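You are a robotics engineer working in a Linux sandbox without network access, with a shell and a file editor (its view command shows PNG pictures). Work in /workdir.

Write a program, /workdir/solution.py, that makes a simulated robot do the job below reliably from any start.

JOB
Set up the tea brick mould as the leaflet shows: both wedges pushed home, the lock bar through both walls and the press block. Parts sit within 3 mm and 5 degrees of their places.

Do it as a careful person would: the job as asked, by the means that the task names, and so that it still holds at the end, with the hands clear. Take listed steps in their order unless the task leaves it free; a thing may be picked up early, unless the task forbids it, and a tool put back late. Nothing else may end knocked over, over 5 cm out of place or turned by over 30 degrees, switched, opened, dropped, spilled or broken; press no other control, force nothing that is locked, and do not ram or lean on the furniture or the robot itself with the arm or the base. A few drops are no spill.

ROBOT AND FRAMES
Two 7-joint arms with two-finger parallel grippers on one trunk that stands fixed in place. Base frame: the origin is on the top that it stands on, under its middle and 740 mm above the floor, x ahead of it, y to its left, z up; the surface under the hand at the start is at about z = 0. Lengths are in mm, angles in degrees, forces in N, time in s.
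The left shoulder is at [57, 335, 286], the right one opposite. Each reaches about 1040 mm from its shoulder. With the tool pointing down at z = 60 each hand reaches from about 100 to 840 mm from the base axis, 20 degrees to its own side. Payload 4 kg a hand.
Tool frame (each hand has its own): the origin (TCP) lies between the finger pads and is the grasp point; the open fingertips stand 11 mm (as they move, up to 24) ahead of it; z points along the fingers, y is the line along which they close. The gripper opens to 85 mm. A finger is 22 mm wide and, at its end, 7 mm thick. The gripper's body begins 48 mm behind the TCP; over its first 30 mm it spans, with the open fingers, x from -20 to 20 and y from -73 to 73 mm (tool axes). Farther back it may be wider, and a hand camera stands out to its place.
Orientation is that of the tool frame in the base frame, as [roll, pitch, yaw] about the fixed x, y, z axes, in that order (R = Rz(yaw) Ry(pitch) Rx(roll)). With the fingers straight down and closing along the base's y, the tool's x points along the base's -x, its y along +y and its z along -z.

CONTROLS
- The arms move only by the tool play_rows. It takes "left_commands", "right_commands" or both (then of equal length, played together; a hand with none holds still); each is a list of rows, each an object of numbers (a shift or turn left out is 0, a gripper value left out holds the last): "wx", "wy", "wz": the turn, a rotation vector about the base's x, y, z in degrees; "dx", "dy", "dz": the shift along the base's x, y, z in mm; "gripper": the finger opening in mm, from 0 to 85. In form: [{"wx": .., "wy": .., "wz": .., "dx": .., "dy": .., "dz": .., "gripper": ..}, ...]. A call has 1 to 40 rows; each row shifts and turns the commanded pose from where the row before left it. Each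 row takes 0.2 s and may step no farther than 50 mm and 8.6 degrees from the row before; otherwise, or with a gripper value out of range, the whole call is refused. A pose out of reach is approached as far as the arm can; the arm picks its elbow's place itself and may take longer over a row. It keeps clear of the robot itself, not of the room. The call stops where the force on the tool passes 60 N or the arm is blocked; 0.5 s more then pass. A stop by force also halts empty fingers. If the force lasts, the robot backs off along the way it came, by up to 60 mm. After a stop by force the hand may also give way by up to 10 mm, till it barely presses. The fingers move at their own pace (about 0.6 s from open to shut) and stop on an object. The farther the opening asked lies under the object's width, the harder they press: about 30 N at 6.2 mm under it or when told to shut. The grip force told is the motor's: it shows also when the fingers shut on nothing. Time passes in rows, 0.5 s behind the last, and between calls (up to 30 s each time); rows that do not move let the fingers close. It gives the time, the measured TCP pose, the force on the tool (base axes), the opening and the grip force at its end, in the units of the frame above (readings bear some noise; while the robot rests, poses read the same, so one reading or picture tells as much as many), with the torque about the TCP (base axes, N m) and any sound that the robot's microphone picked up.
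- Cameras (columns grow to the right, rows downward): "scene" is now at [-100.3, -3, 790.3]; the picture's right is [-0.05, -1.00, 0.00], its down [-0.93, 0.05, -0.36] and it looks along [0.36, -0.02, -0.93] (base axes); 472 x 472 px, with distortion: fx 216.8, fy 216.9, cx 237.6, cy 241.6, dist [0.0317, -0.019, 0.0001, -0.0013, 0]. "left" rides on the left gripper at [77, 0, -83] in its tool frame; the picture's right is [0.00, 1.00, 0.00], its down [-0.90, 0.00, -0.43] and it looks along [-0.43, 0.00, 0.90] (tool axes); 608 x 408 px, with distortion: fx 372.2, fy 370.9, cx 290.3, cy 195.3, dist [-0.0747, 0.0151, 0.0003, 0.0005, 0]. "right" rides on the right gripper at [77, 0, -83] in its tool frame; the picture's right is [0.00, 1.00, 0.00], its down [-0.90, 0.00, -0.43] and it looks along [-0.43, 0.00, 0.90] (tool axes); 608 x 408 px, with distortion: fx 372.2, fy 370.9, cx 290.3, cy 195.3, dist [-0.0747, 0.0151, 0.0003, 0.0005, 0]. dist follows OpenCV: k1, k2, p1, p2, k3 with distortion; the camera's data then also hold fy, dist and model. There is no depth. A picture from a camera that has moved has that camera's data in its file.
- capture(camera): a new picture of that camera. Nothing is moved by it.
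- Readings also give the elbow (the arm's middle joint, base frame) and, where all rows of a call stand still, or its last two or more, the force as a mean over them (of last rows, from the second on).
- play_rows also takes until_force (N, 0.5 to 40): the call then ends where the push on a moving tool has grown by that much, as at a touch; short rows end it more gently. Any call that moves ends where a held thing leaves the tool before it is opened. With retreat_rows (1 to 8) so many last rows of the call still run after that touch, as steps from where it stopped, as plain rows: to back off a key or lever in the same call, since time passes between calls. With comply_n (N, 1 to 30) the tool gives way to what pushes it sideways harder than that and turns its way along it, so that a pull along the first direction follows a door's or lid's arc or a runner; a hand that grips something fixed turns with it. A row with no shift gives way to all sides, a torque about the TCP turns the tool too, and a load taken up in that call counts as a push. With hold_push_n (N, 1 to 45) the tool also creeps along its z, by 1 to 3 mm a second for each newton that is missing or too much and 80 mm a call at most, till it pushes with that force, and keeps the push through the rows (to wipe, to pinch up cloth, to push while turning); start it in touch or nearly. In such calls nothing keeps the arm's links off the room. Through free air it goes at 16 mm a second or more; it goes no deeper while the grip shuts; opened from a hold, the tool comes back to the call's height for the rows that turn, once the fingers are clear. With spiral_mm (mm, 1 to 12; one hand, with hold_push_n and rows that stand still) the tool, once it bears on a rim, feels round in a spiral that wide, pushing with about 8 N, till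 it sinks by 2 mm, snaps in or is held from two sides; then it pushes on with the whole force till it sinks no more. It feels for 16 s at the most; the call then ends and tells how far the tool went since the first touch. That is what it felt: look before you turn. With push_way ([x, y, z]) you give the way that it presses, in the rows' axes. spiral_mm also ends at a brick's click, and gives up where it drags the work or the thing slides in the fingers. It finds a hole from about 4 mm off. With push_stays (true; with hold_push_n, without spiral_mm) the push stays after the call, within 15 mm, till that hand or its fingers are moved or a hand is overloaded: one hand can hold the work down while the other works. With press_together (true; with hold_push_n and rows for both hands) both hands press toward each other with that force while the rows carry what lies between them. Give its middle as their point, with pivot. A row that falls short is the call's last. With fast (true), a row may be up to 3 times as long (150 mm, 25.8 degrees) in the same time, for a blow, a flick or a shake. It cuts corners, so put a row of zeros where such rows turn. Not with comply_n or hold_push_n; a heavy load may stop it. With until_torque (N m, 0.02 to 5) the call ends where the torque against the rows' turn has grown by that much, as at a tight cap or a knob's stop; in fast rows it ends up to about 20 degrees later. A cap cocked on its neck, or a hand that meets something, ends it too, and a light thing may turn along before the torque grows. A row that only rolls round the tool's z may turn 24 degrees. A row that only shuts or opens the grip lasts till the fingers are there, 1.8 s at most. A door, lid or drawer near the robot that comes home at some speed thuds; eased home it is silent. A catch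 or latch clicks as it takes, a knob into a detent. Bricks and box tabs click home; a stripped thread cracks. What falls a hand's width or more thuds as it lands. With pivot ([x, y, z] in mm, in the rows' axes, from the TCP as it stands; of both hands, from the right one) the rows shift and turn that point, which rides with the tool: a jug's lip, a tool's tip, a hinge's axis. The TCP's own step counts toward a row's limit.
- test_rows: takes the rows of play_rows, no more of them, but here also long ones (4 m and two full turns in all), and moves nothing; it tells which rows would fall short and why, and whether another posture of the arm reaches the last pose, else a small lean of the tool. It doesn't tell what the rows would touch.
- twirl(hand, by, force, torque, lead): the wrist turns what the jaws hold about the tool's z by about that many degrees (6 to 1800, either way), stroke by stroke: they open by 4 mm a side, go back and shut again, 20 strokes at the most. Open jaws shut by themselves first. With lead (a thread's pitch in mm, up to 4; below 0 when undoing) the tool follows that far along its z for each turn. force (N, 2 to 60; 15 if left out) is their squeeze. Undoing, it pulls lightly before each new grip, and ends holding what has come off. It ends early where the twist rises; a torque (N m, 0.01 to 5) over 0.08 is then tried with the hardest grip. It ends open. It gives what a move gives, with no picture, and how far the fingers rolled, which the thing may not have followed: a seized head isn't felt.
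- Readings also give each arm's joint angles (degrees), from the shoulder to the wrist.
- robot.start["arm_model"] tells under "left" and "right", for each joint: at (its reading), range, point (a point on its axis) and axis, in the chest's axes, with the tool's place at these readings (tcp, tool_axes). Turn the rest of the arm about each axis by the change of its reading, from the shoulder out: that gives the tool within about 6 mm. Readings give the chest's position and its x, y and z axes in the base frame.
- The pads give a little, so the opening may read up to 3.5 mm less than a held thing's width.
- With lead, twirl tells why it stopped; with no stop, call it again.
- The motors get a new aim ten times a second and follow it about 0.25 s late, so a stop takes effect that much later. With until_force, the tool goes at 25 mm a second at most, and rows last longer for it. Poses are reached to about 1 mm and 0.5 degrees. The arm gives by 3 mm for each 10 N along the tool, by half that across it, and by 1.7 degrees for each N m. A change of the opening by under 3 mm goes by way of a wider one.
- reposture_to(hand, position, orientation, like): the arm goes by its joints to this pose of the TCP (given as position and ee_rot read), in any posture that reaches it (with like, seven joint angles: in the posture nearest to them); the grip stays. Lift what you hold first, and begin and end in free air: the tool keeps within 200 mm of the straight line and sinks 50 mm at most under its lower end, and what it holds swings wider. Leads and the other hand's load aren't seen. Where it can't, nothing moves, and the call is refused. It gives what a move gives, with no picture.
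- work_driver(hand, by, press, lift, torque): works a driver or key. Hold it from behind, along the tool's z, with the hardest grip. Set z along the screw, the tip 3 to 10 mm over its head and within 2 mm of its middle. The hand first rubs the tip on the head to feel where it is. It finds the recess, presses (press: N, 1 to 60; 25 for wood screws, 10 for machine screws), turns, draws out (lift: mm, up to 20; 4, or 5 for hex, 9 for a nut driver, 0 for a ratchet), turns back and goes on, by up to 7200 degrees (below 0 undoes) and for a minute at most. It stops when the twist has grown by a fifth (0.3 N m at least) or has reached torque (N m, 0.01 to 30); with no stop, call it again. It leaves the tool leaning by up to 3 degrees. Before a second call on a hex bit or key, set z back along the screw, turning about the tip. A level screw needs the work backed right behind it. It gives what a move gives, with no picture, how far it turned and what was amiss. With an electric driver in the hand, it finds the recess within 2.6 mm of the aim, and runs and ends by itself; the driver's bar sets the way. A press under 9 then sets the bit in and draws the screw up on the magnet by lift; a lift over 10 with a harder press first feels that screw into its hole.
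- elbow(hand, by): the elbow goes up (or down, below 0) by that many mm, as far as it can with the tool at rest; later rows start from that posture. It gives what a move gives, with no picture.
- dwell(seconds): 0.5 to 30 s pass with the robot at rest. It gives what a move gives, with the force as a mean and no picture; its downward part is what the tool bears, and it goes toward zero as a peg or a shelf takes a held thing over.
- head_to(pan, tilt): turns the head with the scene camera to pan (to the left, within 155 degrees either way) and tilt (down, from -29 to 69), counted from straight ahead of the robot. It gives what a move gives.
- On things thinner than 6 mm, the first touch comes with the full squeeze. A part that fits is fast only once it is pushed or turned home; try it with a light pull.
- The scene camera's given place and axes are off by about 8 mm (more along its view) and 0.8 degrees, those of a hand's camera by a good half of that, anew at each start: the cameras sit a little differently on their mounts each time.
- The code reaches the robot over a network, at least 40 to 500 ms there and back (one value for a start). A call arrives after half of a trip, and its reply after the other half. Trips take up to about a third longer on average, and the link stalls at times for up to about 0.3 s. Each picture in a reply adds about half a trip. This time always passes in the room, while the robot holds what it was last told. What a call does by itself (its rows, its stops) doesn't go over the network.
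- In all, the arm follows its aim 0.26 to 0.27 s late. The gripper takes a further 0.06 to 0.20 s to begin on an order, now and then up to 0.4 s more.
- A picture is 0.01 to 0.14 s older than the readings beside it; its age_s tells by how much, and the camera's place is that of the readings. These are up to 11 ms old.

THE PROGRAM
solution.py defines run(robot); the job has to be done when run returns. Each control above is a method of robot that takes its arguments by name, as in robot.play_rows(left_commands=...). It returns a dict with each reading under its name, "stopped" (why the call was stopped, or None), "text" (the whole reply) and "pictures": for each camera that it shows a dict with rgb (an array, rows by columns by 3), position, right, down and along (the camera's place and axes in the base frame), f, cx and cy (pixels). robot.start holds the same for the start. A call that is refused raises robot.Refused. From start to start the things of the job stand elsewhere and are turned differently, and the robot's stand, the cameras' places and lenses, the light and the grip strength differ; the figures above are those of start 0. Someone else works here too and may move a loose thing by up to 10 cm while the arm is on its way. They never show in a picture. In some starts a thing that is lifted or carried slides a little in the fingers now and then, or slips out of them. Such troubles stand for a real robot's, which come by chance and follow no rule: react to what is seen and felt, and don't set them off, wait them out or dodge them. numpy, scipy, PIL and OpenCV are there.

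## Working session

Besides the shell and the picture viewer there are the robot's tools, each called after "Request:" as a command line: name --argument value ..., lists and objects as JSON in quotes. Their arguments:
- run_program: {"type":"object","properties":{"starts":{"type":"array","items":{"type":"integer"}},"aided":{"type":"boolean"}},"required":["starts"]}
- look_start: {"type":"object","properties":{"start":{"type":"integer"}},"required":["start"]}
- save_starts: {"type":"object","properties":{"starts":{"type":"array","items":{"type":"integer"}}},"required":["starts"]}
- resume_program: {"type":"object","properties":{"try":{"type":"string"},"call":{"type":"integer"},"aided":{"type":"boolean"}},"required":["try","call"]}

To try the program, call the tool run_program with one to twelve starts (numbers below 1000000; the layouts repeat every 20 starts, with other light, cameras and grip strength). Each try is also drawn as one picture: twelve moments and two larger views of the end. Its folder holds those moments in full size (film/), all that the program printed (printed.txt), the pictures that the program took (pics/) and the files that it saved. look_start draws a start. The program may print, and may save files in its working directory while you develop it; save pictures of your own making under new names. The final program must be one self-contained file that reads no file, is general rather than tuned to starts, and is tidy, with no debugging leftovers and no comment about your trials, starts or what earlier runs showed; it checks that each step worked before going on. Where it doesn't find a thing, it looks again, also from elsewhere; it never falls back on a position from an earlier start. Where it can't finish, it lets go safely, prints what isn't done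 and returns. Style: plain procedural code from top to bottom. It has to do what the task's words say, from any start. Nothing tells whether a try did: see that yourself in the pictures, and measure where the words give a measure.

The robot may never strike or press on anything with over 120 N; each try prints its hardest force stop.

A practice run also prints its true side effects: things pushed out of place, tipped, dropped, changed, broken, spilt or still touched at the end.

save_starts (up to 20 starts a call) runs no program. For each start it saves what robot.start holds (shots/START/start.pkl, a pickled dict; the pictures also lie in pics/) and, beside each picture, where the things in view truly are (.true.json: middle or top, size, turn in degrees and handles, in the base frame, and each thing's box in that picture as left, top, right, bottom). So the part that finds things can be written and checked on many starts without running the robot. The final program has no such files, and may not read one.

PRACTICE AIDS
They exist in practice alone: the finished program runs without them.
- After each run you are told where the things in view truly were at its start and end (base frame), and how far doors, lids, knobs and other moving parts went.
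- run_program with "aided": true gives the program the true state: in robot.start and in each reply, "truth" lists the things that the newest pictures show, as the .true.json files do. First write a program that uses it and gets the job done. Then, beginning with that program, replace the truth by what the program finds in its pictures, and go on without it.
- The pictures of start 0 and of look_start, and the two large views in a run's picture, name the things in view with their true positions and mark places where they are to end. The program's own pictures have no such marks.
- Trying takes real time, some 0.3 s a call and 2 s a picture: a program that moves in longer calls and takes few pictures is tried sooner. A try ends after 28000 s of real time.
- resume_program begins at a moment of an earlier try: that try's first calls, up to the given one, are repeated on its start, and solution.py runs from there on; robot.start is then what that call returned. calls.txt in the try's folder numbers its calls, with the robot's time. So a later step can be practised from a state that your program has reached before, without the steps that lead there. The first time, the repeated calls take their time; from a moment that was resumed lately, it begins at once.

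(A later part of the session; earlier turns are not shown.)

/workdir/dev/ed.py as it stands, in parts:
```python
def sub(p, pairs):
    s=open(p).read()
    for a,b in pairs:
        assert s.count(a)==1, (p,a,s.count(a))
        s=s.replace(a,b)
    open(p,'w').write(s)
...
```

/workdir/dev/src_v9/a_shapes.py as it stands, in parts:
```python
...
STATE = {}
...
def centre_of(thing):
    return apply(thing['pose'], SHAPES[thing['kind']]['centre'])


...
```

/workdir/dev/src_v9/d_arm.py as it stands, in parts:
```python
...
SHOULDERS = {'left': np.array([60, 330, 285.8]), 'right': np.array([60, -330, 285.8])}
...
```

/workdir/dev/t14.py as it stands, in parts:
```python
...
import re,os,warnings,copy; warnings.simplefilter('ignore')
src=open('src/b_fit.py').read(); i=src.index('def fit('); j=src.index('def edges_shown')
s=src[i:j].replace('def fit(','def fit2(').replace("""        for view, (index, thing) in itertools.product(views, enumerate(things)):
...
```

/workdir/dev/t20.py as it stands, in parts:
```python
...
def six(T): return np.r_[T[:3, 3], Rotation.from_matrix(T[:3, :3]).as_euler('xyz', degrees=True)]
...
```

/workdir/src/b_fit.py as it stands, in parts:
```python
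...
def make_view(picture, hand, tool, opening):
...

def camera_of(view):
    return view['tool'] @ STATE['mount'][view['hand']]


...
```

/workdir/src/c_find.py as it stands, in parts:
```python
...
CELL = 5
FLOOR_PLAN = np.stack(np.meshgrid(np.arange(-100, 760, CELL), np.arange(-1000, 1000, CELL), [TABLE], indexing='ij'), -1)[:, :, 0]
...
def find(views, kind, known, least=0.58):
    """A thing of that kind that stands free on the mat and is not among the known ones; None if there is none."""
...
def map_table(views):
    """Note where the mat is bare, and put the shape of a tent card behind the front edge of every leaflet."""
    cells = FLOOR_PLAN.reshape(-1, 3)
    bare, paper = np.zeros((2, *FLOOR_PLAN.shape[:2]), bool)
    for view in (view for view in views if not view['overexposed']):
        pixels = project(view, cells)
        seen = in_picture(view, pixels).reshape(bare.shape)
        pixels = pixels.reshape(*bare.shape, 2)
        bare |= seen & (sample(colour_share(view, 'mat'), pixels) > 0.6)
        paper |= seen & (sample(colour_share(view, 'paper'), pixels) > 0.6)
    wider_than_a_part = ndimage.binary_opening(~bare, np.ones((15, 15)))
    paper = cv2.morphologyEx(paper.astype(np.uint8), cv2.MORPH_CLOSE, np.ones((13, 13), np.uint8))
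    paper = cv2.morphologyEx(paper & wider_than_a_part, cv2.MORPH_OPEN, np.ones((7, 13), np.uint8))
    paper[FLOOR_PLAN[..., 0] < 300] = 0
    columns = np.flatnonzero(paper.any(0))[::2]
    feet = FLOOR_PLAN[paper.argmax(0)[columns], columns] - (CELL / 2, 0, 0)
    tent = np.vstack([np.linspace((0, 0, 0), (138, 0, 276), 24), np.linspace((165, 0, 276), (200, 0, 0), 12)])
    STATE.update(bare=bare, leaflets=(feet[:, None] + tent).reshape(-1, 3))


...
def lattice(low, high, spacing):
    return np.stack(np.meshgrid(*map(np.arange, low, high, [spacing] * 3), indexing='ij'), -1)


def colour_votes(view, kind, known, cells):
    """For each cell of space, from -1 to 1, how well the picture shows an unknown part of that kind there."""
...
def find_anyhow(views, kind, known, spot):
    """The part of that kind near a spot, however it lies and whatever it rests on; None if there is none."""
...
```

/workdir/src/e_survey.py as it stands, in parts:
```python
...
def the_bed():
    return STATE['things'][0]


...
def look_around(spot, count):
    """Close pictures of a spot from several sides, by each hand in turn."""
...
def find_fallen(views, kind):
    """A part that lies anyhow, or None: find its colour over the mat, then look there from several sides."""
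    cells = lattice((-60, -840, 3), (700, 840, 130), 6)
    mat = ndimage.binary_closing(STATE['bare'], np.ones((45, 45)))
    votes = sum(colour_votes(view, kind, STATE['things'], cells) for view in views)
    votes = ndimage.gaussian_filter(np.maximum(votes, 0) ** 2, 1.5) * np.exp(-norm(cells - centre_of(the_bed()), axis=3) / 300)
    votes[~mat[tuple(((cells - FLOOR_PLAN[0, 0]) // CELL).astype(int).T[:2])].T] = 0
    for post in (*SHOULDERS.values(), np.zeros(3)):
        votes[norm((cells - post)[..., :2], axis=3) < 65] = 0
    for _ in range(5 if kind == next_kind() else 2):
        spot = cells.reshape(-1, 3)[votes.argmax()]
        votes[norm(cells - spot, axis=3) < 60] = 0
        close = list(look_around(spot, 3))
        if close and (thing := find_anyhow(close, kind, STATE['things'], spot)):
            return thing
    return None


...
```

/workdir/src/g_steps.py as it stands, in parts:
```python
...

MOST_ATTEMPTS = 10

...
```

```bash
cd /workdir && cat dev/data.py && grep -n "look_again\|SETBACK\|find_mould" runs/040_start221/log.txt | head -30 && cat > dev/t31.py <<'EOF'
exec(open('/workdir/dev/t20.py').read().split("if __name__")[0])
D=pickle.load(open('runs/040_start221/views.pkl','rb'))
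print(list(D['states'].keys()))
print([(v['n'],v['hand'][0]) for v in D['views'] if 380<v['n']<700])
EOF
python dev/t31.py
```

```text
import glob,pickle,sys,time
import numpy as np
np.set_printoptions(precision=2,suppress=True,linewidth=170)
for f in sorted(glob.glob('/workdir/src/*.py')): exec(compile(open(f).read(),f,'exec'))
build_shapes(); STATE.update(failed={h:[] for h in HANDS},dropped=set(),load={},overexposed={h:False for h in HANDS})
NAMES={'iron mould bed':('bed',0),'brass pattern plate':('plate',0),'long mould wall':('long wall',0),'short mould wall':('short wall',90),'dark wedge':('wedge',0),'press block':('press block',0),'steel lock bar':('lock bar',90)}
def true_things(truth):
    return [dict(kind=NAMES[t['name']][0],pose=frame(t['centre'][0],t['centre'][1],TABLE,t['yaw']+NAMES[t['name']][1])) for t in truth if t['name'] in NAMES]
def old_view(s):
    T=np.eye(4); T[:3,3],T[:3,:3]=s['pose']
    v=make_view(s['pic'],s['hand'],T,s['opening']); v['rgb']=s['pic']['rgb']; return v
def survey_data(n):
    d=pickle.load(open(sorted(glob.glob(f'/workdir/runs/0[01][089]_start{n}/shots.pkl'))[0],'rb'))
    import json
    t=json.load(open(f'/workdir/shots/{n}/pics/000_scene.true.json'))['things']
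    STATE['mount']={h:NOMINAL_MOUNT.copy() for h in HANDS}
    return [old_view(s) for s in d['shots']],true_things(t),t
def draw(view,things,k=2,flip=True):
    im=cv2.resize(np.clip(view['image'],0,255).astype(np.uint8)[:,:,::-1],None,fx=k,fy=k,interpolation=cv2.INTER_CUBIC)
    for t in things:
        w,px,ac=visible_edges(view,t,things)
        for q in px: cv2.circle(im,tuple(np.round((q*k+(k-1)/2)*16).astype(int)),12,(0,0,255),-1,cv2.LINE_AA,4)
    return im[::-1,::-1] if flip else im
def yaw_of(T): return np.degrees(np.arctan2(T[1,0],T[0,0]))
224:[160 460s] line_to SETBACK the wedge slipped out of the fingers
225:[160 460s] pick SETBACK the wedge slipped out of the fingers
247:[180 514s] find_mould True [310.9  28.5  -0.2   0.   -0.   87.4]
326:[253 780s] look_again 
457:[346 1026s] line_to SETBACK the lock bar slipped out of the fingers
458:[346 1026s] travel SETBACK the lock bar slipped out of the fingers
459:[346 1026s] carry SETBACK the lock bar slipped out of the fingers
479:[364 1070s] find_mould True [311.   28.4  -0.2   0.   -0.   87.4]
632:[505 1605s] look_again 
653:[523 1655s] find_mould True [310.7  28.4  -0.2  -0.    0.  -92.7]
795:[654 2162s] look_again 
815:[671 2211s] find_mould True [310.8  28.4  -0.2  -0.    0.  -92.7]
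971:[815 2767s] look_again 
989:[830 2813s] find_mould True [310.7  28.9  -0.2  -0.    0.  -92.7]
1133:[963 3337s] look_again 
1153:[980 3386s] find_mould True [311.2  28.4  -0.2  -0.    0.  -92.6]
1309:[1124 3940s] look_again 
1327:[1139 3986s] find_mould True [310.6  28.1  -0.2  -0.    0.  -92.6]
1472:[1273 4513s] look_again 
1492:[1290 4562s] find_mould True [310.9  28.4  -0.2  -0.    0.  -92.6]
1647:[1433 5105s] look_again 
1664:[1447 5152s] find_mould True [310.6  28.3  -0.2  -0.    0.  -92.7]
1819:[1590 5699s] look_again 
1836:[1604 5746s] find_mould True [310.6  28.2  -0.2  -0.    0.  -92.6]
1991:[1747 6291s] look_again 
[38, 59, 79, 99, 121, 147, 253, 282, 311, 337]
[(383, 'l'), (386, 'l'), (388, 'l'), (392, 'r'), (395, 'r'), (397, 'r'), (400, 'r'), (402, 'r'), (404, 'r'), (411, 'l'), (413, 'l'), (415, 'l'), (422, 'r'), (424, 'r'), (426, 'r'), (433, 'l'), (435, 'l'), (437, 'l'), (444, 'r'), (446, 'r'), (448, 'r'), (455, 'l'), (457, 'l'), (459, 'l'), (466, 'r'), (468, 'r'), (470, 'r'), (477, 'l'), (479, 'l'), (481, 'l'), (488, 'r'), (491, 'r'), (493, 'r'), (500, 'l'), (503, 'l'), (505, 'l'), (511, 'l'), (513, 'l'), (515, 'l'), (519, 'r'), (521, 'r'), (523, 'r'), (528, 'l'), (530, 'l'), (532, 'l'), (535, 'r'), (537, 'r'), (539, 'r'), (542, 'l'), (545, 'l'), (547, 'l'), (551, 'r'), (554, 'r'), (556, 'r'), (559, 'r'), (561, 'r'), (563, 'r'), (570, 'l'), (572, 'l'), (574, 'l'), (581, 'r'), (583, 'r'), (585, 'r'), (592, 'l'), (594, 'l'), (596, 'l'), (603, 'r'), (605, 'r'), (607, 'r'), (614, 'l'), (616, 'l'), (618, 'l'), (625, 'r'), (628, 'r'), (630, 'r'), (637, 'l'), (640, 'l'), (642, 'l'), (650, 'l'), (652, 'l'), (654, 'l'), (659, 'l'), (661, 'l'), (663, 'l'), (667, 'r'), (669, 'r'), (671, 'r'), (676, 'l'), (678, 'l'), (680, 'l'), (683, 'r'), (685, 'r'), (687, 'r'), (690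, 'l'), (693, 'l'), (695, 'l'), (699, 'r')]
```

```bash
cd /workdir && cat > dev/t31.py <<'EOF'
exec(open('/workdir/dev/t20.py').read().split("if __name__")[0])
D=pickle.load(open('runs/040_start221/views.pkl','rb'))
STATE.update(D['state'])
def V(v): return dict(make_view(dict(v['pic'],rgb=cv2.imdecode(v['pic']['rgb'],1)),v['hand'],v['tool'],v['opening']),n=v['n'])
def views_in(a,b): return [V(v) for v in D['views'] if a<=v['n']<=b]
print([(t['kind'],six(t['pose'])) for t in STATE['things']])
for a,b in ((347,400),(506,556)):
    vs=[v for v in views_in(a,b) if abs(v['tool'][2,3]-415.7)<3]
    print([(v['n'],v['hand'][0],int(v['overexposed'])) for v in vs])
    for name,views in (('all',vs),('good',[v for v in vs if not v['overexposed']])):
        kind='lock bar'
        map_table(vs)
        cells = lattice((-60, -840, 3), (700, 840, 130), 6)
        mat = ndimage.binary_closing(STATE['bare'], np.ones((45, 45)))
        votes = sum(colour_votes(view, kind, STATE['things'], cells) for view in views)
        votes = ndimage.gaussian_filter(np.maximum(votes, 0) ** 2, 1.5) * np.exp(-norm(cells - centre_of(the_bed()), axis=3) / 300)
        votes[~mat[tuple(((cells - FLOOR_PLAN[0, 0]) // CELL).astype(int).T[:2])].T] = 0
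        for post in (*SHOULDERS.values(), np.zeros(3)):
            votes[norm((cells - post)[..., :2], axis=3) < 65] = 0
        out=[]
        for _ in range(5):
            spot = cells.reshape(-1, 3)[votes.argmax()]; out.append((spot,round(float(votes.max()),1)))
            votes[norm(cells - spot, axis=3) < 60] = 0
        print(name,out)
    t=find([v for v in vs if not v['overexposed']],'lock bar',STATE['things']); print('find good',t and (six(t['pose']),t['score']))
    t=find(vs,'lock bar',STATE['things']); print('find all',t and (six(t['pose']),t['score']))
# close looks
for v in views_in(400,505):
    c=camera_of(v); p=c[:3,3]+c[:3,2]*(c[2,3]-5)/-c[2,2]; print(v['n'],v['hand'][0],p[:2].round(),end='; ')
EOF
time python dev/t31.py
```

```text
[('bed', array([310.6,  28.2,  -0.2,  -0. ,   0. , -92.6])), ('plate', array([310.7,  28.2,  15.2,   0. ,  -0. , -92.3])), ('long wall', array([345.5,  27. ,   9.8,   0.3,   0. , -92.5])), ('long wall', array([276.1,  29.9,  10. ,   0. ,   0. ,  87.5])), ('short wall', array([312.3,  76.8,  18. ,   0. ,  -0. , 177.7])), ('short wall', array([308.1, -19.6,  18. ,   0.1,  -0. ,  -2.2])), ('wedge', array([361. ,  25.7,  18. ,   0. ,  -0. , -92.5])), ('wedge', array([260.9,  29.9,  18. ,   0.1,  -0. ,  87.5])), ('press block', array([310.3,  28.5,  40.4,   0. ,   0. , -92.4]))]
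[(352, 'l', 0), (354, 'l', 0), (356, 'l', 0), (360, 'r', 1), (362, 'r', 1), (364, 'r', 1), (369, 'l', 0), (371, 'l', 0), (373, 'l', 0), (376, 'r', 1), (378, 'r', 1), (380, 'r', 1), (383, 'l', 0), (386, 'l', 0), (388, 'l', 0), (392, 'r', 1), (395, 'r', 1), (397, 'r', 1)]
all [(array([420,  54,   3]), 1.2), (array([342, -42,  45]), 0.7), (array([282, -36,  75]), 0.7), (array([270, -36,  15]), 0.3), (array([426,  -6,   3]), 0.1)]
good [(array([420,  54,   3]), 15.6), (array([426,  -6,   3]), 12.7), (array([420,  60,  63]), 1.5), (array([426,   0,  63]), 0.6), (array([432,  66, 129]), 0.4)]
find good (array([425.5,  21.8,  -0.2,   0. ,  -0. ,  94.6]), np.float64(0.7507850120203806))
find all (array([425.4,  21.2,  -0.2,  -0. ,  -0. ,  94.7]), np.float64(0.6607104882960335))
[(511, 'l', 0), (513, 'l', 0), (515, 'l', 0), (519, 'r', 1), (521, 'r', 1), (523, 'r', 1), (528, 'l', 0), (530, 'l', 0), (532, 'l', 0), (535, 'r', 1), (537, 'r', 1), (539, 'r', 1), (542, 'l', 0), (545, 'l', 0), (547, 'l', 0), (551, 'r', 1), (554, 'r', 1), (556, 'r', 1)]
all [(array([420,  54,   3]), 1.2), (array([342, -42,  45]), 1.0), (array([276, -36,  27]), 0.5), (array([426,  -6,   3]), 0.1), (array([594, 606,   3]), 0.1)]
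good [(array([420,  54,   3]), 15.6), (array([426,  -6,   3]), 12.7), (array([426,  24,  57]), 1.8), (array([420,  84,  57]), 1.6), (array([432,  66, 129]), 0.5)]
find good (array([425.5,  21.8,  -0.2,   0. ,  -0. ,  94.6]), np.float64(0.7875867101466886))
find all (array([425.3,  21.5,  -0.2,   0. ,  -0. ,  94.6]), np.float64(0.651533798687476))
400 r [422.  50.]; 402 r [421.  57.]; 404 r [417.  54.]; 411 l [421.  49.]; 413 l [416.  57.]; 415 l [425.  58.]; 422 r [272. -30.]; 424 r [262. -35.]; 426 r [274. -44.]; 433 l [253. -39.]; 435 l [274. -21.]; 437 l [283. -43.]; 444 r [347. -26.]; 446 r [325. -42.]; 448 r [350. -57.]; 455 l [317. -47.]; 457 l [344. -17.]; 459 l [365. -51.]; 466 r [293.  -2.]; 468 r [245. -35.]; 470 r [300. -69.]; 477 l [239. -40.]; 479 l [289.   8.]; 481 l [323. -55.]; 488 r [429.  -7.]; 491 r [425.  -3.]; 493 r [423.  -8.]; 500 l [428. -10.]; 503 l [420.  -6.]; 505 l [429.  -1.]; 
real	0m45.966s
user	0m47.249s
sys	0m0.384s
```

```bash
cd /workdir && cat > dev/t32.py <<'EOF'
exec(open('/workdir/dev/t20.py').read().split("if __name__")[0])
D=pickle.load(open('runs/040_start221/views.pkl','rb'))
STATE.update(D['state'])
def V(v): return dict(make_view(dict(v['pic'],rgb=cv2.imdecode(v['pic']['rgb'],1)),v['hand'],v['tool'],v['opening']),n=v['n'])
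def views_in(a,b): return [V(v) for v in D['views'] if a<=v['n']<=b]
for (a,b),spot in (((400,415),(420,54,3.)),((488,505),(426,-6,3.))):
    vs=views_in(a,b)
    for name,views in (('all',vs),('good',[v for v in vs if not v['overexposed']])):
        t=find_anyhow(views,'lock bar',STATE['things'],np.array(spot)); print(name,t and (six(t['pose']),t['score']),flush=True)
EOF
time python dev/t32.py
```

```text
all None
good (array([425.2,  21.6,   0.1,   1.8,  -0. ,  94.7]), np.float64(0.867164531645763))
all None
good (array([425.5,  21.6,  -0.2,   0. ,   0.2, -85.3]), np.float64(0.8502053775297498))
real	0m20.102s
user	0m19.927s
sys	0m0.376s
```

```bash
cd /workdir && python - <<'EOF'
exec(open('dev/ed.py').read())
sub('src/b_fit.py',[("def camera_of(view):", '''def well_exposed(views):
    """The views that are not washed out, or all of them if there are no others."""
    return [view for view in views if not view['overexposed']] or views


def camera_of(view):''')])
sub('src/c_find.py',[("for view in (view for view in views if not view['overexposed']):","for view in well_exposed(views):")])
sub('src/e_survey.py',[("cells) for view in views)\n    votes = ndimage","cells) for view in well_exposed(views))\n    votes = ndimage"),
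 ("close = list(look_around(spot, 3))","close = well_exposed(list(look_around(spot, 3)))")])
EOF
diff -r src dev/src_v9; for f in runs/03[49]*/printed.txt runs/040*/printed.txt; do echo "$f: $(grep -c Setback $f) $(grep Setback $f | sort | uniq -c | sort -rn | head -1)"; done | grep -v ": 0"
```

```text
diff -r src/b_fit.py dev/src_v9/b_fit.py
17,21d16
< def well_exposed(views):
<     """The views that are not washed out, or all of them if there are no others."""
<     return [view for view in views if not view['overexposed']] or views
< 
< 
diff -r src/c_find.py dev/src_v9/c_find.py
143c143
<     for view in well_exposed(views):
---
>     for view in (view for view in views if not view['overexposed']):
diff -r src/e_survey.py dev/src_v9/e_survey.py
90c90
<     votes = sum(colour_votes(view, kind, STATE['things'], cells) for view in well_exposed(views))
---
>     votes = sum(colour_votes(view, kind, STATE['things'], cells) for view in views)
98c98
<         close = well_exposed(list(look_around(spot, 3)))
---
>         close = list(look_around(spot, 3))
runs/034_start213/printed.txt: 2       1 Setback: the wedge has shifted in the fingers
runs/034_start214/printed.txt: 1       1 Setback: the press block slipped out of the fingers
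runs/034_start215/printed.txt: 1       1 Setback: the wedge slipped out of the fingers
runs/034_start217/printed.txt: 9       3 Setback: the lock bar lay where no grip brings it to its seat
runs/034_start219/printed.txt: 2       2 Setback: the lock bar slipped out of the fingers
runs/039_start220/printed.txt: 1       1 Setback: the plate slipped out of the fingers
runs/039_start221/printed.txt: 4       2 Setback: the wedge slipped out of the fingers
runs/039_start222/printed.txt: 3       3 Setback: the short wall slipped out of the fingers
runs/039_start223/printed.txt: 1       1 Setback: the lock bar slipped out of the fingers
runs/039_start228/printed.txt: 4       2 Setback: the long wall slipped out of the fingers
runs/039_start237/printed.txt: 1       1 Setback: the wedge is not where it was
runs/040_start221/printed.txt: 11       9 Setback: no loose lock bar is to be seen
runs/040_start229/printed.txt: 3       1 Setback: the short wall slipped out of the fingers
runs/040_start230/printed.txt: 1       1 Setback: the press block slipped out of the fingers
runs/040_start231/printed.txt: 1       1 Setback: the fingers met something on their way to the press block
runs/040_start233/printed.txt: 1       1 Setback: the wedge slipped out of the fingers
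runs/040_start234/printed.txt: 2       1 Setback: the plate slipped out of the fingers
runs/040_start236/printed.txt: 1       1 Setback: the press block slipped out of the fingers
runs/040_start238/printed.txt: 1       1 Setback: the fingers did not close on the plate
```

```bash
cd /workdir && cat src/a_shapes.py | head -60 && sed -n 1,295p src/g_steps.py
```

```text
"""Set up the tea brick mould: plate, long walls, short walls, wedges, press block, lock bar.

Poses are 4x4 matrices, lengths are in mm and angles in degrees. Each thing is a dict with its
kind and its pose; a part's own frame has x along its length and the origin under its middle.
"""
import itertools

import cv2
import numpy as np
from numpy.linalg import inv, norm
from scipy import ndimage
from scipy.spatial import ConvexHull, KDTree
from scipy.spatial.transform import Rotation

HANDS = ('left', 'right')
TABLE = -0.2
SHAPES = {}
STATE = {}


class Setback(Exception):
    """A step did not work out, and may be tried again."""


# ---------------------------------------------------------------- poses

def frame(x=0, y=0, z=0, yaw=0, pitch=0, roll=0):
    pose = np.eye(4)
    pose[:3, :3] = Rotation.from_euler('xyz', [roll, pitch, yaw], degrees=True).as_matrix()
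    pose[:3, 3] = x, y, z
    return pose


def moved(pose, shift, turn=(0, 0, 0)):
    """The pose shifted, and turned about its own origin, along the base's axes."""
    out = pose.copy()
    out[:3, :3] = Rotation.from_rotvec(turn, degrees=True).as_matrix() @ pose[:3, :3]
    out[:3, 3] += shift
    return out


def raised(pose, height):
    out = pose.copy()
    out[..., 2, 3] += height
    return out


def backed(pose, distance):
    """The tool pose drawn back along the fingers."""
    return pose @ frame(z=-distance)


def difference(start, end):
    """The shift and the turn (a rotation vector) that take one pose to another."""
    turn = Rotation.from_matrix(end[:3, :3] @ start[:3, :3].T).as_rotvec(degrees=True)
    return end[:3, 3] - start[:3, 3], turn


def apply(pose, points):
    return points @ pose[:3, :3].T + pose[:3, 3]
# ---------------------------------------------------------------- picking and seating

# How far a held part may be off if it has kept its place in the fingers, if it has slid down, and if it was pushed about.
HELD_FAST, SLID, PUSHED = (0.2, 0.3, 0.1, 0.1, 0.1, 0.4), (0.2, 0.3, 4, 0.2, 4, 0.4), (4, 0.3, 4, 0.2, 8, 0.4)
# Heights over the seat at which a part first meets a narrow gap, the highest first.
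ENTRIES = {'plate': (2.7,), 'long wall': (7.8,), 'short wall': (64,), 'wedge': (20,), 'press block': (41.5, 13.5)}
# Where to try next, in mm across the way in, when a part does not enter.
SEARCH = [(0, 0), (0, 0), (0.8, 0), (-0.8, 0), (0, 0.8), (0, -0.8), (0, 0), (0.9, 0.9), (-0.9, -0.9), (0.9, -0.9), (-0.9, 0.9),
          (1.6, 0), (-1.6, 0), (0, 1.6), (0, -1.6)]
BAR_SEARCH = [(0, 0), (0, 3), (0, -3), (0, 6), (3, 0), (-3, 0), (0, -6), (0, 9)]


def close_on(hand, kind, width):
    set_fingers(hand, 0)
    if not -4.5 < reading(hand, 'opening') - width < 1.3 + width / 30:
        raise Setback(f'the fingers did not close on the {kind}')


def let_go(hand):
    set_fingers(hand, STATE['load'].pop(hand)['width'] + 7)


def rise(hand, height):
    line_to(hand, raised(tool_of(hand), height), 5, until_force=12)


def come_down(hand, tool, kind):
    """Bring the open fingers from over a part down round it."""
    for distance in (HOVER - 15, 4, 0):
        if line_to(hand, backed(tool, distance), 5, until_force=6) and distance:
            raise Setback(f'the fingers met something on their way to the {kind}')


def pick(plan):
    """Take the part and lift it. Returns False, with the hand still open, if it lies otherwise than was planned for."""
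    hand, thing, width = plan['hand'], plan['thing'], plan['width']
    planned = thing['pose']
    make_way_for(hand)
    travel(hand, backed(taking_pose(planned, plan), HOVER), plan['opening'])
    views = [look(hand)]
    if planned[2, 2] > 0.999 and planned[2, 3] < 2:
        fit_either_way(views, thing, STATE['things'], 24)
    else:
        fit(views, [thing], (1.5, 1.5, 0.2, 0.2, 0.2, 1.5), STATE['things'])
    if agreement(views, thing, STATE['things']) < 0.5:
        raise Setback(f"the {thing['kind']} is not where it was")
    if max(map(norm, difference(planned, thing['pose']))) > 5:
        return False
    tool = taking_pose(thing['pose'], plan)
    come_down(hand, tool, thing['kind'])
    close_on(hand, thing['kind'], width)
    shift, turn = difference(np.eye(4), inv(tool) @ tool_of(hand))
    in_hand = inv(plan['grip'] @ frame(shift[0], 0, shift[2], pitch=turn[1]))
    STATE['load'][hand] = dict(thing=thing, width=width, in_hand=in_hand, gripped=in_hand, origin=thing['pose'])
    rise(hand, 45)
    return True


def check_load(hand, view):
    """Measure how the part sits in the fingers; tell how well the picture bears that out.

    The part is taken to sit as it was gripped unless another pose fits the picture clearly better.
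    """
    load, tool, results = STATE['load'][hand], view['tool'], []
    others = without(STATE['things'], load['thing'])
    level = frame(yaw=np.degrees(np.arctan2(-tool[0, 1], tool[1, 1])))
    for start, spread, reach, handicap in (('gripped', HELD_FAST, 0, 0), ('in_hand', HELD_FAST, 0, 0.04),
                                           ('in_hand', SLID, 16, 0.08), ('in_hand', PUSHED, 24, 0.2)):
        trial = dict(load['thing'], pose=tool @ load[start])
        fit([view], [trial], spread, others, axes=level, reach=reach)
        score = agreement([view], trial, others)
        results.append((score - handicap, score, trial['pose']))
    _, score, load['thing']['pose'] = max(results, key=lambda result: result[0])
    load['in_hand'] = inv(tool) @ load['thing']['pose']
    return score


def check_mould(view):
    """Measure where the bed and the parts in it are; tell how well the picture bears that out.

    Where only slivers of the bed are in view, it keeps its pose and the long walls speak for it.
    """
    bed, things = the_bed(), STATE['things']
    witnesses = seated('long wall')
    if len(visible_edges(view, bed, things)[0]) > 25:
        witnesses = [bed]
        fit([view], [bed], (3, 3, 0.02, 0.01, 0.01, 2), things, widths=(4, 2, 1.5))
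        if agreement([view], bed, things) < 0.6:
            fit([view], [bed], ON_TABLE, things, reach=30)
    fit([view], bed['parts'], IN_SEAT, things, axes=bed['pose'], widths=(3, 2, 1.5))
    return max((agreement([view], thing, things) for thing in witnesses), default=0)


def on_bed(thing, point):
    return apply(inv(the_bed()['pose']) @ thing['pose'], np.array(point, float))


def aim(kind, seat):
    """The seat, in the base frame, adjusted to where the parts around it really are."""
    seat = seat.copy()
    walls = sorted(seated('long wall'), key=lambda wall: on_bed(wall, (0, 0, 0))[1])
    if kind == 'short wall':
        grooves = [[on_bed(wall, (x, -2.5, 72)) for x in (-48.2, 48.2)] for wall in walls]
        near, far = (max(pair, key=lambda groove: groove[0] * seat[0, 3]) for pair in grooves)
        seat = moved(seat, 0, (0, 0, np.degrees(np.arctan2(near[0] - far[0], far[1] - near[1]))))
        seat[:2, 3] = (near + far)[:2] / 2
    elif kind == 'wedge':
        face = on_bed(walls[int(seat[1, 3] > 0)], (0, 7.4, 35))[1]
        seat[1, 3] = face + np.sign(face) * 8.5
    elif kind == 'press block':
        seat[0, 3] = np.mean([on_bed(wall, (0, 0, 36))[0] for wall in seated('short wall')])
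        seat[1, 3] = np.mean([on_bed(wall, (0, 0, 72))[1] for wall in walls])
    elif kind == 'lock bar':
        near, far = (on_bed(wall, (0, 0, 57.15)) for wall in walls)
        seat = moved(seat, 0, (0, 0, np.degrees(np.arctan2(near[0] - far[0], far[1] - near[1]))))
        seat[0, 3] = (near + far)[0] / 2
    return the_bed()['pose'] @ seat


def take_aim(hand, seat):
    """Look at the mould and the held part; give the tool pose that has the part in its seat."""
    view, load = look(hand), STATE['load'][hand]
    if check_load(hand, view) < 0.4:
        raise Setback(f"the {load['thing']['kind']} has shifted in the fingers")
    if check_mould(view) < 0.5:
        raise Setback('the bed is not where it was')
    return aim(load['thing']['kind'], seat) @ inv(load['in_hand'])


def height_over(hand, pose):
    return tool_of(hand)[2, 3] - pose[2, 3]


def lower_into_seat(hand, kind, goal):
    """Bring the held part down through each narrow gap, feeling its way; tell whether it is surely all the way down."""
    home = take_aim(hand, goal['seat'])
    outward = goal['pose'][:3, 1] * (kind == 'wedge')
    line_to(hand, moved(raised(home, height_over(hand, home) - 3), 2.5 * outward), 4, until_force=5)
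    for entry in ENTRIES[kind]:
        line_to(hand, moved(raised(home, entry + 4), 2.5 * outward), 4, until_force=5)
        for offset in SEARCH:
            home = moved(take_aim(hand, goal['seat']), the_bed()['pose'][:3, :2] @ offset + 1.2 * outward)
            line_to(hand, raised(home, entry + 2), 1, until_force=4)
            line_to(hand, raised(home, entry - 5), 1, until_force=4)
            if height_over(hand, home) < max(entry - 2.5, 1.3):
                break
            rise(hand, 4)
        else:
            raise Setback(f'the {kind} does not go in')
    if goal['short']:
        return False
    home = moved(home, -1.2 * outward)
    if height_over(hand, home) > 5:
        line_to(hand, raised(home, 3), 4, until_force=8)
    line_to(hand, raised(home, -5), 1, until_force=6)
    if height_over(hand, home) > 8:
        raise Setback(f'the {kind} does not come down to its seat')
    return height_over(hand, home) < 1.5


def push_home(hand, part, force):
    """Press on top of a part with the shut fingertips, and feel that it has gone all the way down."""
    seat, around = aim(part['kind'], part['seat']), obstacles(hand, part)
    length, width, top = SHAPES[part['kind']]['corners'].max(0)
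    tool = inv(seat) @ tool_of(hand)
    tool[1:3, 3] = -finger_reach(0) * tool[1:3, 2]
    tool[0, 3] = np.clip(tool[0, 3], -20, 20) - finger_reach(0) * tool[0, 2]
    for offset in range(18):
        pads = apply(tool, pad_points(0)) + (0, offset, 0)
        over = (abs(pads[:, :2]) < (length, width)).all(1)
        home = seat @ moved(tool, (0, offset, top + 0.5 - pads[over, 2].min(initial=20)))
        if clearance(raised(home, -1), 0, around) > 0.3:
            break
    line_to(hand, raised(home, height_over(hand, home)))
    set_fingers(hand, 0)
    line_to(hand, raised(home, WEDGE_SHORT + 4), 5, until_force=5)
    line_to(hand, raised(home, -14), 2, until_force=force)
    line_to(hand, raised(home, 4), 3)
    line_to(hand, raised(home, -4), 1, until_force=4)
    if abs(height_over(hand, home)) > 2.5:
        raise Setback(f"the {part['kind']} does not go home")
    rise(hand, 60)


def thread_bar(hand, goal):
    """Slide the held bar through the near wall and the block, the hand giving way to the holes."""
    home = take_aim(hand, goal['seat'])
    outward = aim('lock bar', goal['seat'])[:3, 0] * goal['side']
    across = np.transpose([np.cross(outward, (0, 0, 1)), (0, 0, 1)])
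    for offset in BAR_SEARCH:
        line_to(hand, moved(home, BAR_START * outward + across @ offset), 4, until_force=5)
        line_to(hand, moved(home, BAR_REGRIP * outward + across @ offset), 3, until_force=6, comply_n=1)
        out = difference(home, tool_of(hand))[0] @ outward
        if out < BAR_REGRIP + 6:
            return
        line_to(hand, moved(tool_of(hand), (BAR_START - out) * outward), 4, comply_n=1)
    raise Setback('the lock bar does not go in')


def second_grip(plan, bar):
    """The tool pose that takes the threaded bar by its end, and by how much the bar is still off centre."""
    seat = aim('lock bar', plan['goal']['seat'])
    rest = seat[:3, 0] * (seat[:3, 0] @ difference(seat, bar['pose'])[0])
    return moved(seat @ frame(plan['goal']['side'] * BAR_REGRIP) @ plan['grip'], rest), rest


def centre_bar(plan):
    """Take the threaded bar by its end and push it on, till it stands out equally from both walls."""
    hand, bar = plan['hand'], seated('lock bar')[0]
    make_way_for(hand)
    for _ in range(5):
        travel(hand, backed(second_grip(plan, bar)[0], HOVER), plan['width'] + 8)
        view = look(hand)
        if check_mould(view) < 0.4 or check_seat([view], bar) < 0.45:
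            raise Setback('the lock bar is not to be seen in the mould')
        tool, rest = second_grip(plan, bar)
        if norm(rest) < 1.5:
            return
        come_down(hand, tool, 'lock bar')
        close_on(hand, 'lock bar', plan['width'])
        start = tool_of(hand)
        line_to(hand, moved(start, -rest), 3, until_force=8, comply_n=1)
        bar['pose'] = moved(bar['pose'], unit(rest) * (unit(rest) @ difference(start, tool_of(hand))[0]))
        set_fingers(hand, plan['width'] + 8)
        line_to(hand, backed(tool_of(hand), HOVER), 5, until_force=12)
    raise Setback('the lock bar does not go through')


def set_down(hand, pose):
    """Stand the held part on the table at that pose, and leave it there."""
    load = STATE['load'][hand]
    travel(hand, raised(pose, 80) @ inv(load['in_hand']))
    check_load(hand, look(hand))
    tool = pose @ inv(load['in_hand'])
    if not line_to(hand, raised(tool, 5), 5, until_force=4):
        line_to(hand, raised(tool, -6), 1, until_force=3)
    let_go(hand)
    load['thing']['pose'] = pose
    STATE['dropped'].add(load['thing']['kind'])
    top = apply(pose, SHAPES[load['thing']['kind']]['corners'])[:, 2].max()
    rise(hand, max(70, top + 45 - tool[2, 3]))


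def carry(plan):
    """Take the part just picked to its goal. Tell whether it is seated now."""
    hand, thing, goal, kind = plan['hand'], plan['thing'], plan['goal'], plan['thing']['kind']
    if 'seat' not in goal:
        set_down(hand, goal['pose'])
        return False
    travel(hand, way_in(kind, goal, plan['grip'])[0])
    down = thread_bar(hand, goal) if kind == 'lock bar' else lower_into_seat(hand, kind, goal)
    let_go(hand)
    rise(hand, 60)
    thing['seat'] = goal['seat']
    if kind != 'lock bar':
        thing['pose'] = aim(kind, goal['seat'])
        if kind == 'wedge' or not down:
            push_home(hand, thing, 28 if kind == 'wedge' else 10)
        view = look(hand)
        if check_mould(view) < 0.4 or (kind != 'wedge' and check_seat([view], thing) < 0.45):
            raise Setback(f'the {kind} is not to be seen in its seat')
    the_bed()['parts'].append(thing)
    return True


def push_clear(thing):
    """Push a part that leaves the fingers no room out into the open."""
    for hand, tool, shift, drag in itertools.islice(pushes(thing), 1):
        STATE['failed'][hand].append(tool)
        STATE['dropped'].add(thing['kind'])
        make_way_for(hand)
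        travel(hand, backed(tool, HOVER), 7)
        set_fingers(hand, 0)
        come_down(hand, tool, thing['kind'])
        if drag:
            play(hand, pause(8) + rows_between(tool, moved(tool, shift), 3), hold_push_n=5, until_force=14)
        else:
            line_to(hand, moved(tool, shift), 3, until_force=7)
            line_to(hand, moved(tool_of(hand), -4 * unit(shift)), 3, until_force=7)
        rise(hand, 70)


def seat_part(kind):
    for _ in range(10):
        choices = loose_parts(kind)
        plan = next_carry(choices) or carry_aside(choices[0])
        if not plan:
            push_clear(choices[0])
            raise Setback(f'the {kind} lay where no grip brings it to its seat')
        STATE['plan'] = plan
        failed = STATE['failed'][plan['hand']]
        failed.append(plan['thing']['pose'] @ plan['grip'])
        if can_carry(plan):
            done = pick(plan) and carry(plan)
            failed.pop()
```

```bash
cd /workdir && sed -i 's/^MOST_ATTEMPTS = 10/MOST_ATTEMPTS = 7/' src/g_steps.py && python build.py && cp -r src dev/src_v10 && cp solution.py dev/solution_v10_clean.py && python -m py_compile solution.py && (python -m pyflakes solution.py 2>/dev/null; true) && grep -n "development\|pickle\|open(" solution.py; wc -l solution.py; tail -5 solution.py
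```

```text
1780 lines
1780 solution.py
            break
    else:
        print('The mould is set up.')
    for step in (free_hands, lower_loads, park_hands):
        worked(step)
```

Request:
run_program --starts '[221,239,240,241]'

```text
start 221: the program ran to its end; ended at 3322 s after 969 calls; force stops 0; side effects: none; picture: runs/041_start221/film.png
truly, at the start (base frame, mm): iron mould bed middle [311.0, 29.0, 19.0], turned -93.0 degrees; brass pattern plate middle [136.0, 92.0, 6.0], turned -2.0 degrees; long mould wall middle [419.0, 245.0, 36.0], turned -91.0 degrees; short mould wall middle [178.0, 307.0, 18.0], turned 63.0 degrees; dark wedge middle [200.0, 208.0, 19.0], turned -137.0 degrees; long mould wall middle [358.0, -226.0, 36.0], turned -90.0 degrees; short mould wall middle [289.0, -139.0, 18.0], turned 110.0 degrees; dark wedge middle [196.0, -103.0, 19.0], turned -26.0 degrees; press block middle [138.0, -200.0, 31.0], turned 16.0 degrees; steel lock bar middle [429.0, 8.0, 5.0], turned 3.0 degrees; brick mould leaflet middle [555.0, -47.0, 133.0], turned -92.0 degrees
truly, at the end (base frame, mm): iron mould bed middle [311.0, 29.0, 19.0], turned -93.0 degrees; brass pattern plate middle [311.0, 28.0, 21.0], turned 87.0 degrees; long mould wall middle [345.0, 26.0, 46.0], turned -93.0 degrees; short mould wall middle [314.0, 76.0, 36.0], turned 87.0 degrees; dark wedge middle [261.0, 30.0, 37.0], turned 87.0 degrees; long mould wall middle [277.0, 30.0, 46.0], turned 87.0 degrees; short mould wall middle [309.0, -19.0, 36.0], turned 87.0 degrees; dark wedge middle [43.0, -41.0, 8.0], turned -77.0 degrees; press block middle [138.0, -200.0, 31.0], turned 16.0 degrees; steel lock bar middle [429.0, 8.0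, 5.0], turned 3.0 degrees; glass flask middle [295.0, -700.0, 60.0], turned -90.0 degrees; leaf basket middle [360.0, -830.0, 27.0], turned -90.0 degrees; tea flask leaflet middle [539.0, -700.0, 133.0], turned -90.0 degrees; grip sleeve middle [255.0, -565.0, 28.0], turned -90.0 degrees; bamboo flask cap middle [375.0, -585.0, 17.0], turned -90.0 degrees
Setback: the wedge slipped out of the fingers
Setback: the wedge slipped out of the fingers
Setback: the wedge lay where no grip brings it to its seat
Setback: the wedge lay where no grip brings it to its seat
Setback: the wedge lay where no grip brings it to its seat
Setback: the wedge lay where no grip brings it to its seat
Setback: the wedge lay where no grip brings it to its seat
Setback: no loose wedge is to be seen
Not done: wedge, press block, lock bar

start 239: the program ran to its end; ended at 815 s after 303 calls; force stops 0; side effects: none; picture: runs/041_start239/film.png
truly, at the start (base frame, mm): iron mould bed middle [202.0, -32.0, 19.0], turned 151.0 degrees; brass pattern plate middle [137.0, 239.0, 6.0], turned 165.0 degrees; long mould wall middle [344.0, 143.0, 36.0], turned -87.0 degrees; short mould wall middle [334.0, 348.0, 18.0], turned 135.0 degrees; dark wedge middle [139.0, 147.0, 19.0], turned -37.0 degrees; long mould wall middle [385.0, -159.0, 36.0], turned -95.0 degrees; short mould wall middle [270.0, -337.0, 18.0], turned -147.0 degrees; dark wedge middle [554.0, -162.0, 19.0], turned -174.0 degrees; press block middle [196.0, -223.0, 31.0], turned 101.0 degrees; steel lock bar middle [298.0, 153.0, 5.0], turned -2.0 degrees; brick mould leaflet middle [487.0, 142.0, 133.0], turned -89.0 degrees; flask collar middle [300.0, -485.0, 15.0], turned -90.0 degrees
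truly, at the end (base frame, mm): iron mould bed middle [202.0, -32.0, 19.0], turned 151.0 degrees; long mould wall middle [186.0, -62.0, 46.0], turned 151.0 degrees; short mould wall middle [245.0, -56.0, 36.0], turned -29.0 degrees; dark wedge middle [178.0, -75.0, 37.0], turned 151.0 degrees; long mould wall middle [219.0, -2.0, 46.0], turned -29.0 degrees; short mould wall middle [161.0, -9.0, 36.0], turned -29.0 degrees; dark wedge middle [228.0, 12.0, 37.0], turned -29.0 degrees; press block middle [203.0, -32.0, 71.0], turned -29.0 degrees; steel lock bar middle [202.0, -33.0, 66.0], turned 151.0 degrees; glass flask middle [245.0, -700.0, 60.0], turned -90.0 degrees; tea flask leaflet middle [489.0, -700.0, 133.0], turned -90.0 degrees; leaf basket middle [310.0, -830.0, 27.0], turned -90.0 degrees; bamboo flask cap middle [325.0, -585.0, 17.0], turned -90.0 degrees; grip sleeve middle [205.0, -565.0, 28.0], turned -90.0 degrees
The mould is set up.

start 240: the program ran to its end; ended at 816 s after 316 calls; force stops 0; side effects: none; picture: runs/041_start240/film.png
truly, at the start (base frame, mm): iron mould bed middle [194.0, 90.0, 19.0], turned 112.0 degrees; brass pattern plate middle [262.0, 268.0, 6.0], turned 53.0 degrees; long mould wall middle [364.0, 216.0, 36.0], turned -86.0 degrees; short mould wall middle [455.0, 310.0, 18.0], turned -59.0 degrees; dark wedge middle [410.0, 252.0, 19.0], turned 59.0 degrees; long mould wall middle [329.0, -112.0, 36.0], turned -96.0 degrees; short mould wall middle [386.0, -220.0, 18.0], turned 173.0 degrees; dark wedge middle [87.0, -236.0, 19.0], turned -134.0 degrees; press block middle [147.0, -75.0, 31.0], turned -179.0 degrees; steel lock bar middle [350.0, 43.0, 5.0], turned -158.0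 degrees; brick mould leaflet middle [544.0, 60.0, 133.0], turned -90.0 degrees; flask collar middle [300.0, -435.0, 15.0], turned -90.0 degrees
truly, at the end (base frame, mm): iron mould bed middle [194.0, 90.0, 19.0], turned 112.0 degrees; long mould wall middle [162.0, 77.0, 46.0], turned 112.0 degrees; short mould wall middle [176.0, 135.0, 36.0], turned -68.0 degrees; dark wedge middle [241.0, 110.0, 37.0], turned -68.0 degrees; long mould wall middle [227.0, 103.0, 46.0], turned -68.0 degrees; short mould wall middle [213.0, 45.0, 36.0], turned 112.0 degrees; dark wedge middle [148.0, 70.0, 37.0], turned 112.0 degrees; press block middle [195.0, 89.0, 71.0], turned 112.0 degrees; steel lock bar middle [196.0, 90.0, 66.0], turned 112.0 degrees; leaf basket middle [310.0, -780.0, 27.0], turned -90.0 degrees; glass flask middle [245.0, -650.0, 60.0], turned -90.0 degrees; tea flask leaflet middle [489.0, -650.0, 133.0], turned -90.0 degrees; bamboo flask cap middle [325.0, -535.0, 17.0], turned -90.0 degrees; grip sleeve middle [205.0, -515.0, 28.0], turned -90.0 degrees
The mould is set up.

start 241: the program ran to its end; ended at 2445 s after 694 calls; force stops 0; side effects: none; picture: runs/041_start241/film.png
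truly, at the start (base frame, mm): iron mould bed middle [311.0, 29.0, 19.0], turned -93.0 degrees; brass pattern plate middle [136.0, 92.0, 6.0], turned -2.0 degrees; long mould wall middle [419.0, 245.0, 36.0], turned -91.0 degrees; short mould wall middle [178.0, 307.0, 18.0], turned 63.0 degrees; dark wedge middle [200.0, 208.0, 19.0], turned -137.0 degrees; long mould wall middle [358.0, -226.0, 36.0], turned -90.0 degrees; short mould wall middle [289.0, -139.0, 18.0], turned 110.0 degrees; dark wedge middle [196.0, -103.0, 19.0], turned -26.0 degrees; press block middle [138.0, -200.0, 31.0], turned 16.0 degrees; steel lock bar middle [429.0, 8.0, 5.0], turned 3.0 degrees; brick mould leaflet middle [555.0, -47.0, 133.0], turned -92.0 degrees; flask collar middle [350.0, -485.0, 15.0], turned -90.0 degrees
truly, at the end (base frame, mm): iron mould bed middle [311.0, 29.0, 19.0], turned -93.0 degrees; brass pattern plate middle [311.0, 29.0, 21.0], turned 87.0 degrees; long mould wall middle [345.0, 27.0, 46.0], turned -93.0 degrees; short mould wall middle [312.0, 77.0, 36.0], turned 87.0 degrees; dark wedge middle [260.0, 31.0, 37.0], turned 87.0 degrees; long mould wall middle [276.0, 31.0, 46.0], turned 87.0 degrees; short mould wall middle [308.0, -19.0, 36.0], turned 87.0 degrees; dark wedge middle [361.0, 27.0, 37.0], turned -93.0 degrees; press block middle [310.0, 29.0, 71.0], turned -93.0 degrees; steel lock bar middle [314.0, 29.0, 66.0], turned -93.0 degrees; glass flask middle [295.0, -700.0, 60.0], turned -90.0 degrees; tea tin middle [290.0, 790.0, 34.0], turned 90.0 degrees; leaf basket middle [360.0, -830.0, 27.0], turned -90.0 degrees; tea flask leaflet middle [539.0, -700.0, 133.0], turned -90.0 degrees; grip sleeve middle [255.0, -565.0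, 28.0], turned -90.0 degrees; bamboo flask cap middle [375.0, -585.0, 17.0], turned -90.0 degrees
Setback: the plate slipped out of the fingers
Setback: the plate slipped out of the fingers
Setback: the plate lay where no grip brings it to its seat
Setback: the lock bar slipped out of the fingers
The mould is set up.
```

```bash
cd /workdir && ls runs/041_start241/pics | tail -8 && tail -32 runs/041_start241/calls.txt | cut -c1-150 && grep -n "lock bar" src/a_shapes.py src/f_plan.py && ls runs/041_start241/ runs/041_start241/film && cat dev/show.py
```

```text
726_right.json
726_right.png
735_right.json
735_right.png
745_right.json
745_right.png
753_right.json
753_right.png
663 2347.8 s reposture_to
664 2350.7 s play_rows
665 2351.2 s capture
666 2353.7 s play_rows
667 2357.4 s play_rows
668 2359.1 s play_rows
669 2361.2 s play_rows
670 2364.3 s play_rows
671 2369.5 s play_rows
672 2371.7 s play_rows
673 2386.5 s reposture_to
674 2387.0 s capture
675 2391.1 s play_rows
676 2393.4 s play_rows
677 2395.4 s play_rows
678 2397.0 s play_rows
679 2403.6 s play_rows
680 2405.4 s play_rows
681 2409.5 s play_rows
682 2411.3 s reposture_to
683 2411.7 s capture
684 2414.1 s play_rows
685 2417.9 s play_rows
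686 2419.6 s play_rows
687 2421.6 s play_rows
688 2425.7 s play_rows
689 2427.7 s play_rows
690 2432.3 s play_rows
691 2433.0 s capture
692 2436.0 s play_rows
693 2440.3 s reposture_to
694 2444.7 s reposture_to
src/a_shapes.py:1:"""Set up the tea brick mould: plate, long walls, short walls, wedges, press block, lock bar.
src/a_shapes.py:102:        'lock bar': [box(-59.2, 59.2, -4.95, 4.95, 0, 9.9)] + mirrored(0, [bar_tip])}
src/a_shapes.py:170:                            rests=rests[:1] if kind in ('bed', 'lock bar') else rests)
src/f_plan.py:13:         'lock bar': [(axis, 9.9, [(x, 0, 5) for x in (-20, 20)]) for axis in (1, 2)]}
src/f_plan.py:16:         'wedge': frame(0, 50.4, 18.2), 'press block': frame(z=40.6), 'lock bar': frame(z=61.8, yaw=90)}
src/f_plan.py:33:    sides = (1, -1) if kind == 'lock bar' else (0,)
runs/041_start241/:
calls.txt
film
film.png
pics
printed.txt
solution.py

runs/041_start241/film:
00_0s.png
01_69s.png
02_114s.png
03_223s.png
04_346s.png
05_544s.png
06_808s.png
07_1212s.png
08_1417s.png
09_1744s.png
10_2044s.png
11_2445s.png
exec(open('/workdir/dev/data.py').read())
# usage: show.py run n n n ... ; env K scale, O=0 no overlay
import os
D=pickle.load(open(f'runs/{sys.argv[1]}/views.pkl','rb'))
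V={v['n']:v for v in D['views']}
ims=[]; k=float(os.environ.get('K',1))
for n in map(int,sys.argv[2:]):
    v=V[min(V,key=lambda m:abs(m-n))]
    STATE['mount']=dict(v.get('mount') or D['state']['mount'])
    if v['pic']['rgb'].ndim<3: v['pic']['rgb']=cv2.imdecode(v['pic']['rgb'],1)
    view=make_view(v['pic'],v['hand'],v['tool'],v['opening'])
    view['image']=255*(v['pic']['rgb']/255.)**float(os.environ.get('G',0.8))
    im=np.ascontiguousarray(draw(view,v.get('things',[]) if os.environ.get('O','1')=='1' else [],k=k))
    cv2.putText(im,str(v['n']),(5,20),0,0.6,(0,255,255),2); ims.append(im)
c=int(os.environ.get('C',2))
while len(ims)%c: ims.append(ims[0]*0)
cv2.imwrite('/tmp/a.png',np.vstack([np.hstack(ims[i:i+c]) for i in range(0,len(ims),c)]))
```

```bash
cd /workdir && for r in runs/039* runs/040*; do echo $r $(grep "check_seat lock bar" $r/log.txt | tail -3 | sed 's/.*lock bar//' | tr '\n' '|'); done
```

```text
runs/039_start220 0.81 colour 0.55 [-37.4 -1.1 -0.5 0. -0.3 0.2]| 0.75 colour 0.45 [-0.1 -0.1 -0.5 0. -0.1 0. ]|
runs/039_start221 0.84 colour 0.58 [37.9 -1. 0. -0. 0.1 -0.6]| 0.88 colour 0.49 [ 0.1 -0.7 0. -0. 0.2 0. ]|
runs/039_start222 0.86 colour 0.67 [-38.4 0.3 0.3 -0. -0.1 -0.3]| 0.81 colour 0.61 [-0.2 0.8 0.3 -0. -0. 0.3]|
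runs/039_start223 0.83 colour 0.40 [-39. 0.6 0.4 0.2 -0.2 -0.3]| 0.62 colour 0.29 [-0. 0.7 0.4 0.2 -0.1 0.2]|
runs/039_start224 0.84 colour 0.43 [-37.4 -1.5 -2.3 -0.2 0.4 0.2]| 0.74 colour 0.50 [ 0.2 0.4 -2.3 -0.2 0.4 0.5]|
runs/039_start225 0.84 colour 0.86 [37.8 0.1 -0.1 -0. -0. 0.7]| 0.86 colour 0.74 [-0.1 -1. -0.1 0. -0.1 0.1]|
runs/039_start226 0.79 colour 0.62 [38.5 1.1 1.2 0.1 -0.1 -0.4]| 0.74 colour 0.52 [ 0.2 0.7 1.2 0.1 -0.2 -0.4]|
runs/039_start227 0.82 colour 0.64 [37.5 0.3 -0.4 0.1 0.2 -0.2]| 0.88 colour 0.51 [ 0.2 0.2 -0.4 0.1 0.2 -0. ]|
runs/039_start228 0.82 colour 0.91 [37.9 1.4 -0.5 -0. 0.3 -0.1]| 0.85 colour 0.82 [ 0.8 1.4 -0.5 -0. 0.2 -0. ]|
runs/039_start237 0.90 colour 0.47 [37.9 1.3 -0.4 -0.1 0. 0.2]| 0.78 colour 0.46 [ 0.2 0.6 -0.4 -0.1 0.1 0.2]|
runs/040_start221
runs/040_start229 0.82 colour 0.55 [-38.8 -0.4 2.9 0. 0. 0.6]| 0.60 colour 0.40 [0.6 0.3 2.9 0. 0.1 0.3]|
runs/040_start230 0.82 colour 0.51 [-36.9 -1.1 -0.2 -0.1 -0.1 0.5]| 0.80 colour 0.47 [ 0.2 -0.8 -0.2 -0.1 0. 0.2]|
runs/040_start231 0.81 colour 0.89 [39. -1. 0.3 -0.1 0.3 0.1]| 0.82 colour 0.86 [ 0.5 0.1 0.3 -0.1 0.3 -0.3]|
runs/040_start232 0.85 colour 0.81 [36.1 -0.9 -0.4 -0.2 0.1 0.4]| 0.87 colour 0.56 [ 0. 0.5 -0.4 -0.2 0.1 0.7]|
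runs/040_start233 0.84 colour 0.60 [-36.4 1. -0.9 -0.1 -0.3 -0.4]| 0.88 colour 0.50 [ 0.8 0.9 -0.9 -0.1 -0.3 -0.5]|
runs/040_start234 0.82 colour 0.63 [36.8 -0.1 -0.6 0.3 -0.2 -0.6]| 0.72 colour 0.42 [-0.2 0. -0.5 0.3 -0.1 0.2]|
runs/040_start235 0.81 colour 0.65 [-37.8 -0.7 -0.1 0.1 0. -0.1]| 0.81 colour 0.62 [ 0.3 -0.9 -0.1 0.1 0. 0.3]|
runs/040_start236 0.83 colour 0.65 [-38.5 -0.8 0.2 -0. -0.2 -0.2]| 0.79 colour 0.65 [ 0.7 -0.3 0.2 -0. -0.1 -0.2]|
runs/040_start238 0.83 colour 0.63 [-37.8 -0. 0.8 0.1 -0. -0.3]| 0.74 colour 0.60 [-0.1 0.5 0.8 0.1 0.1 -0.2]|
```

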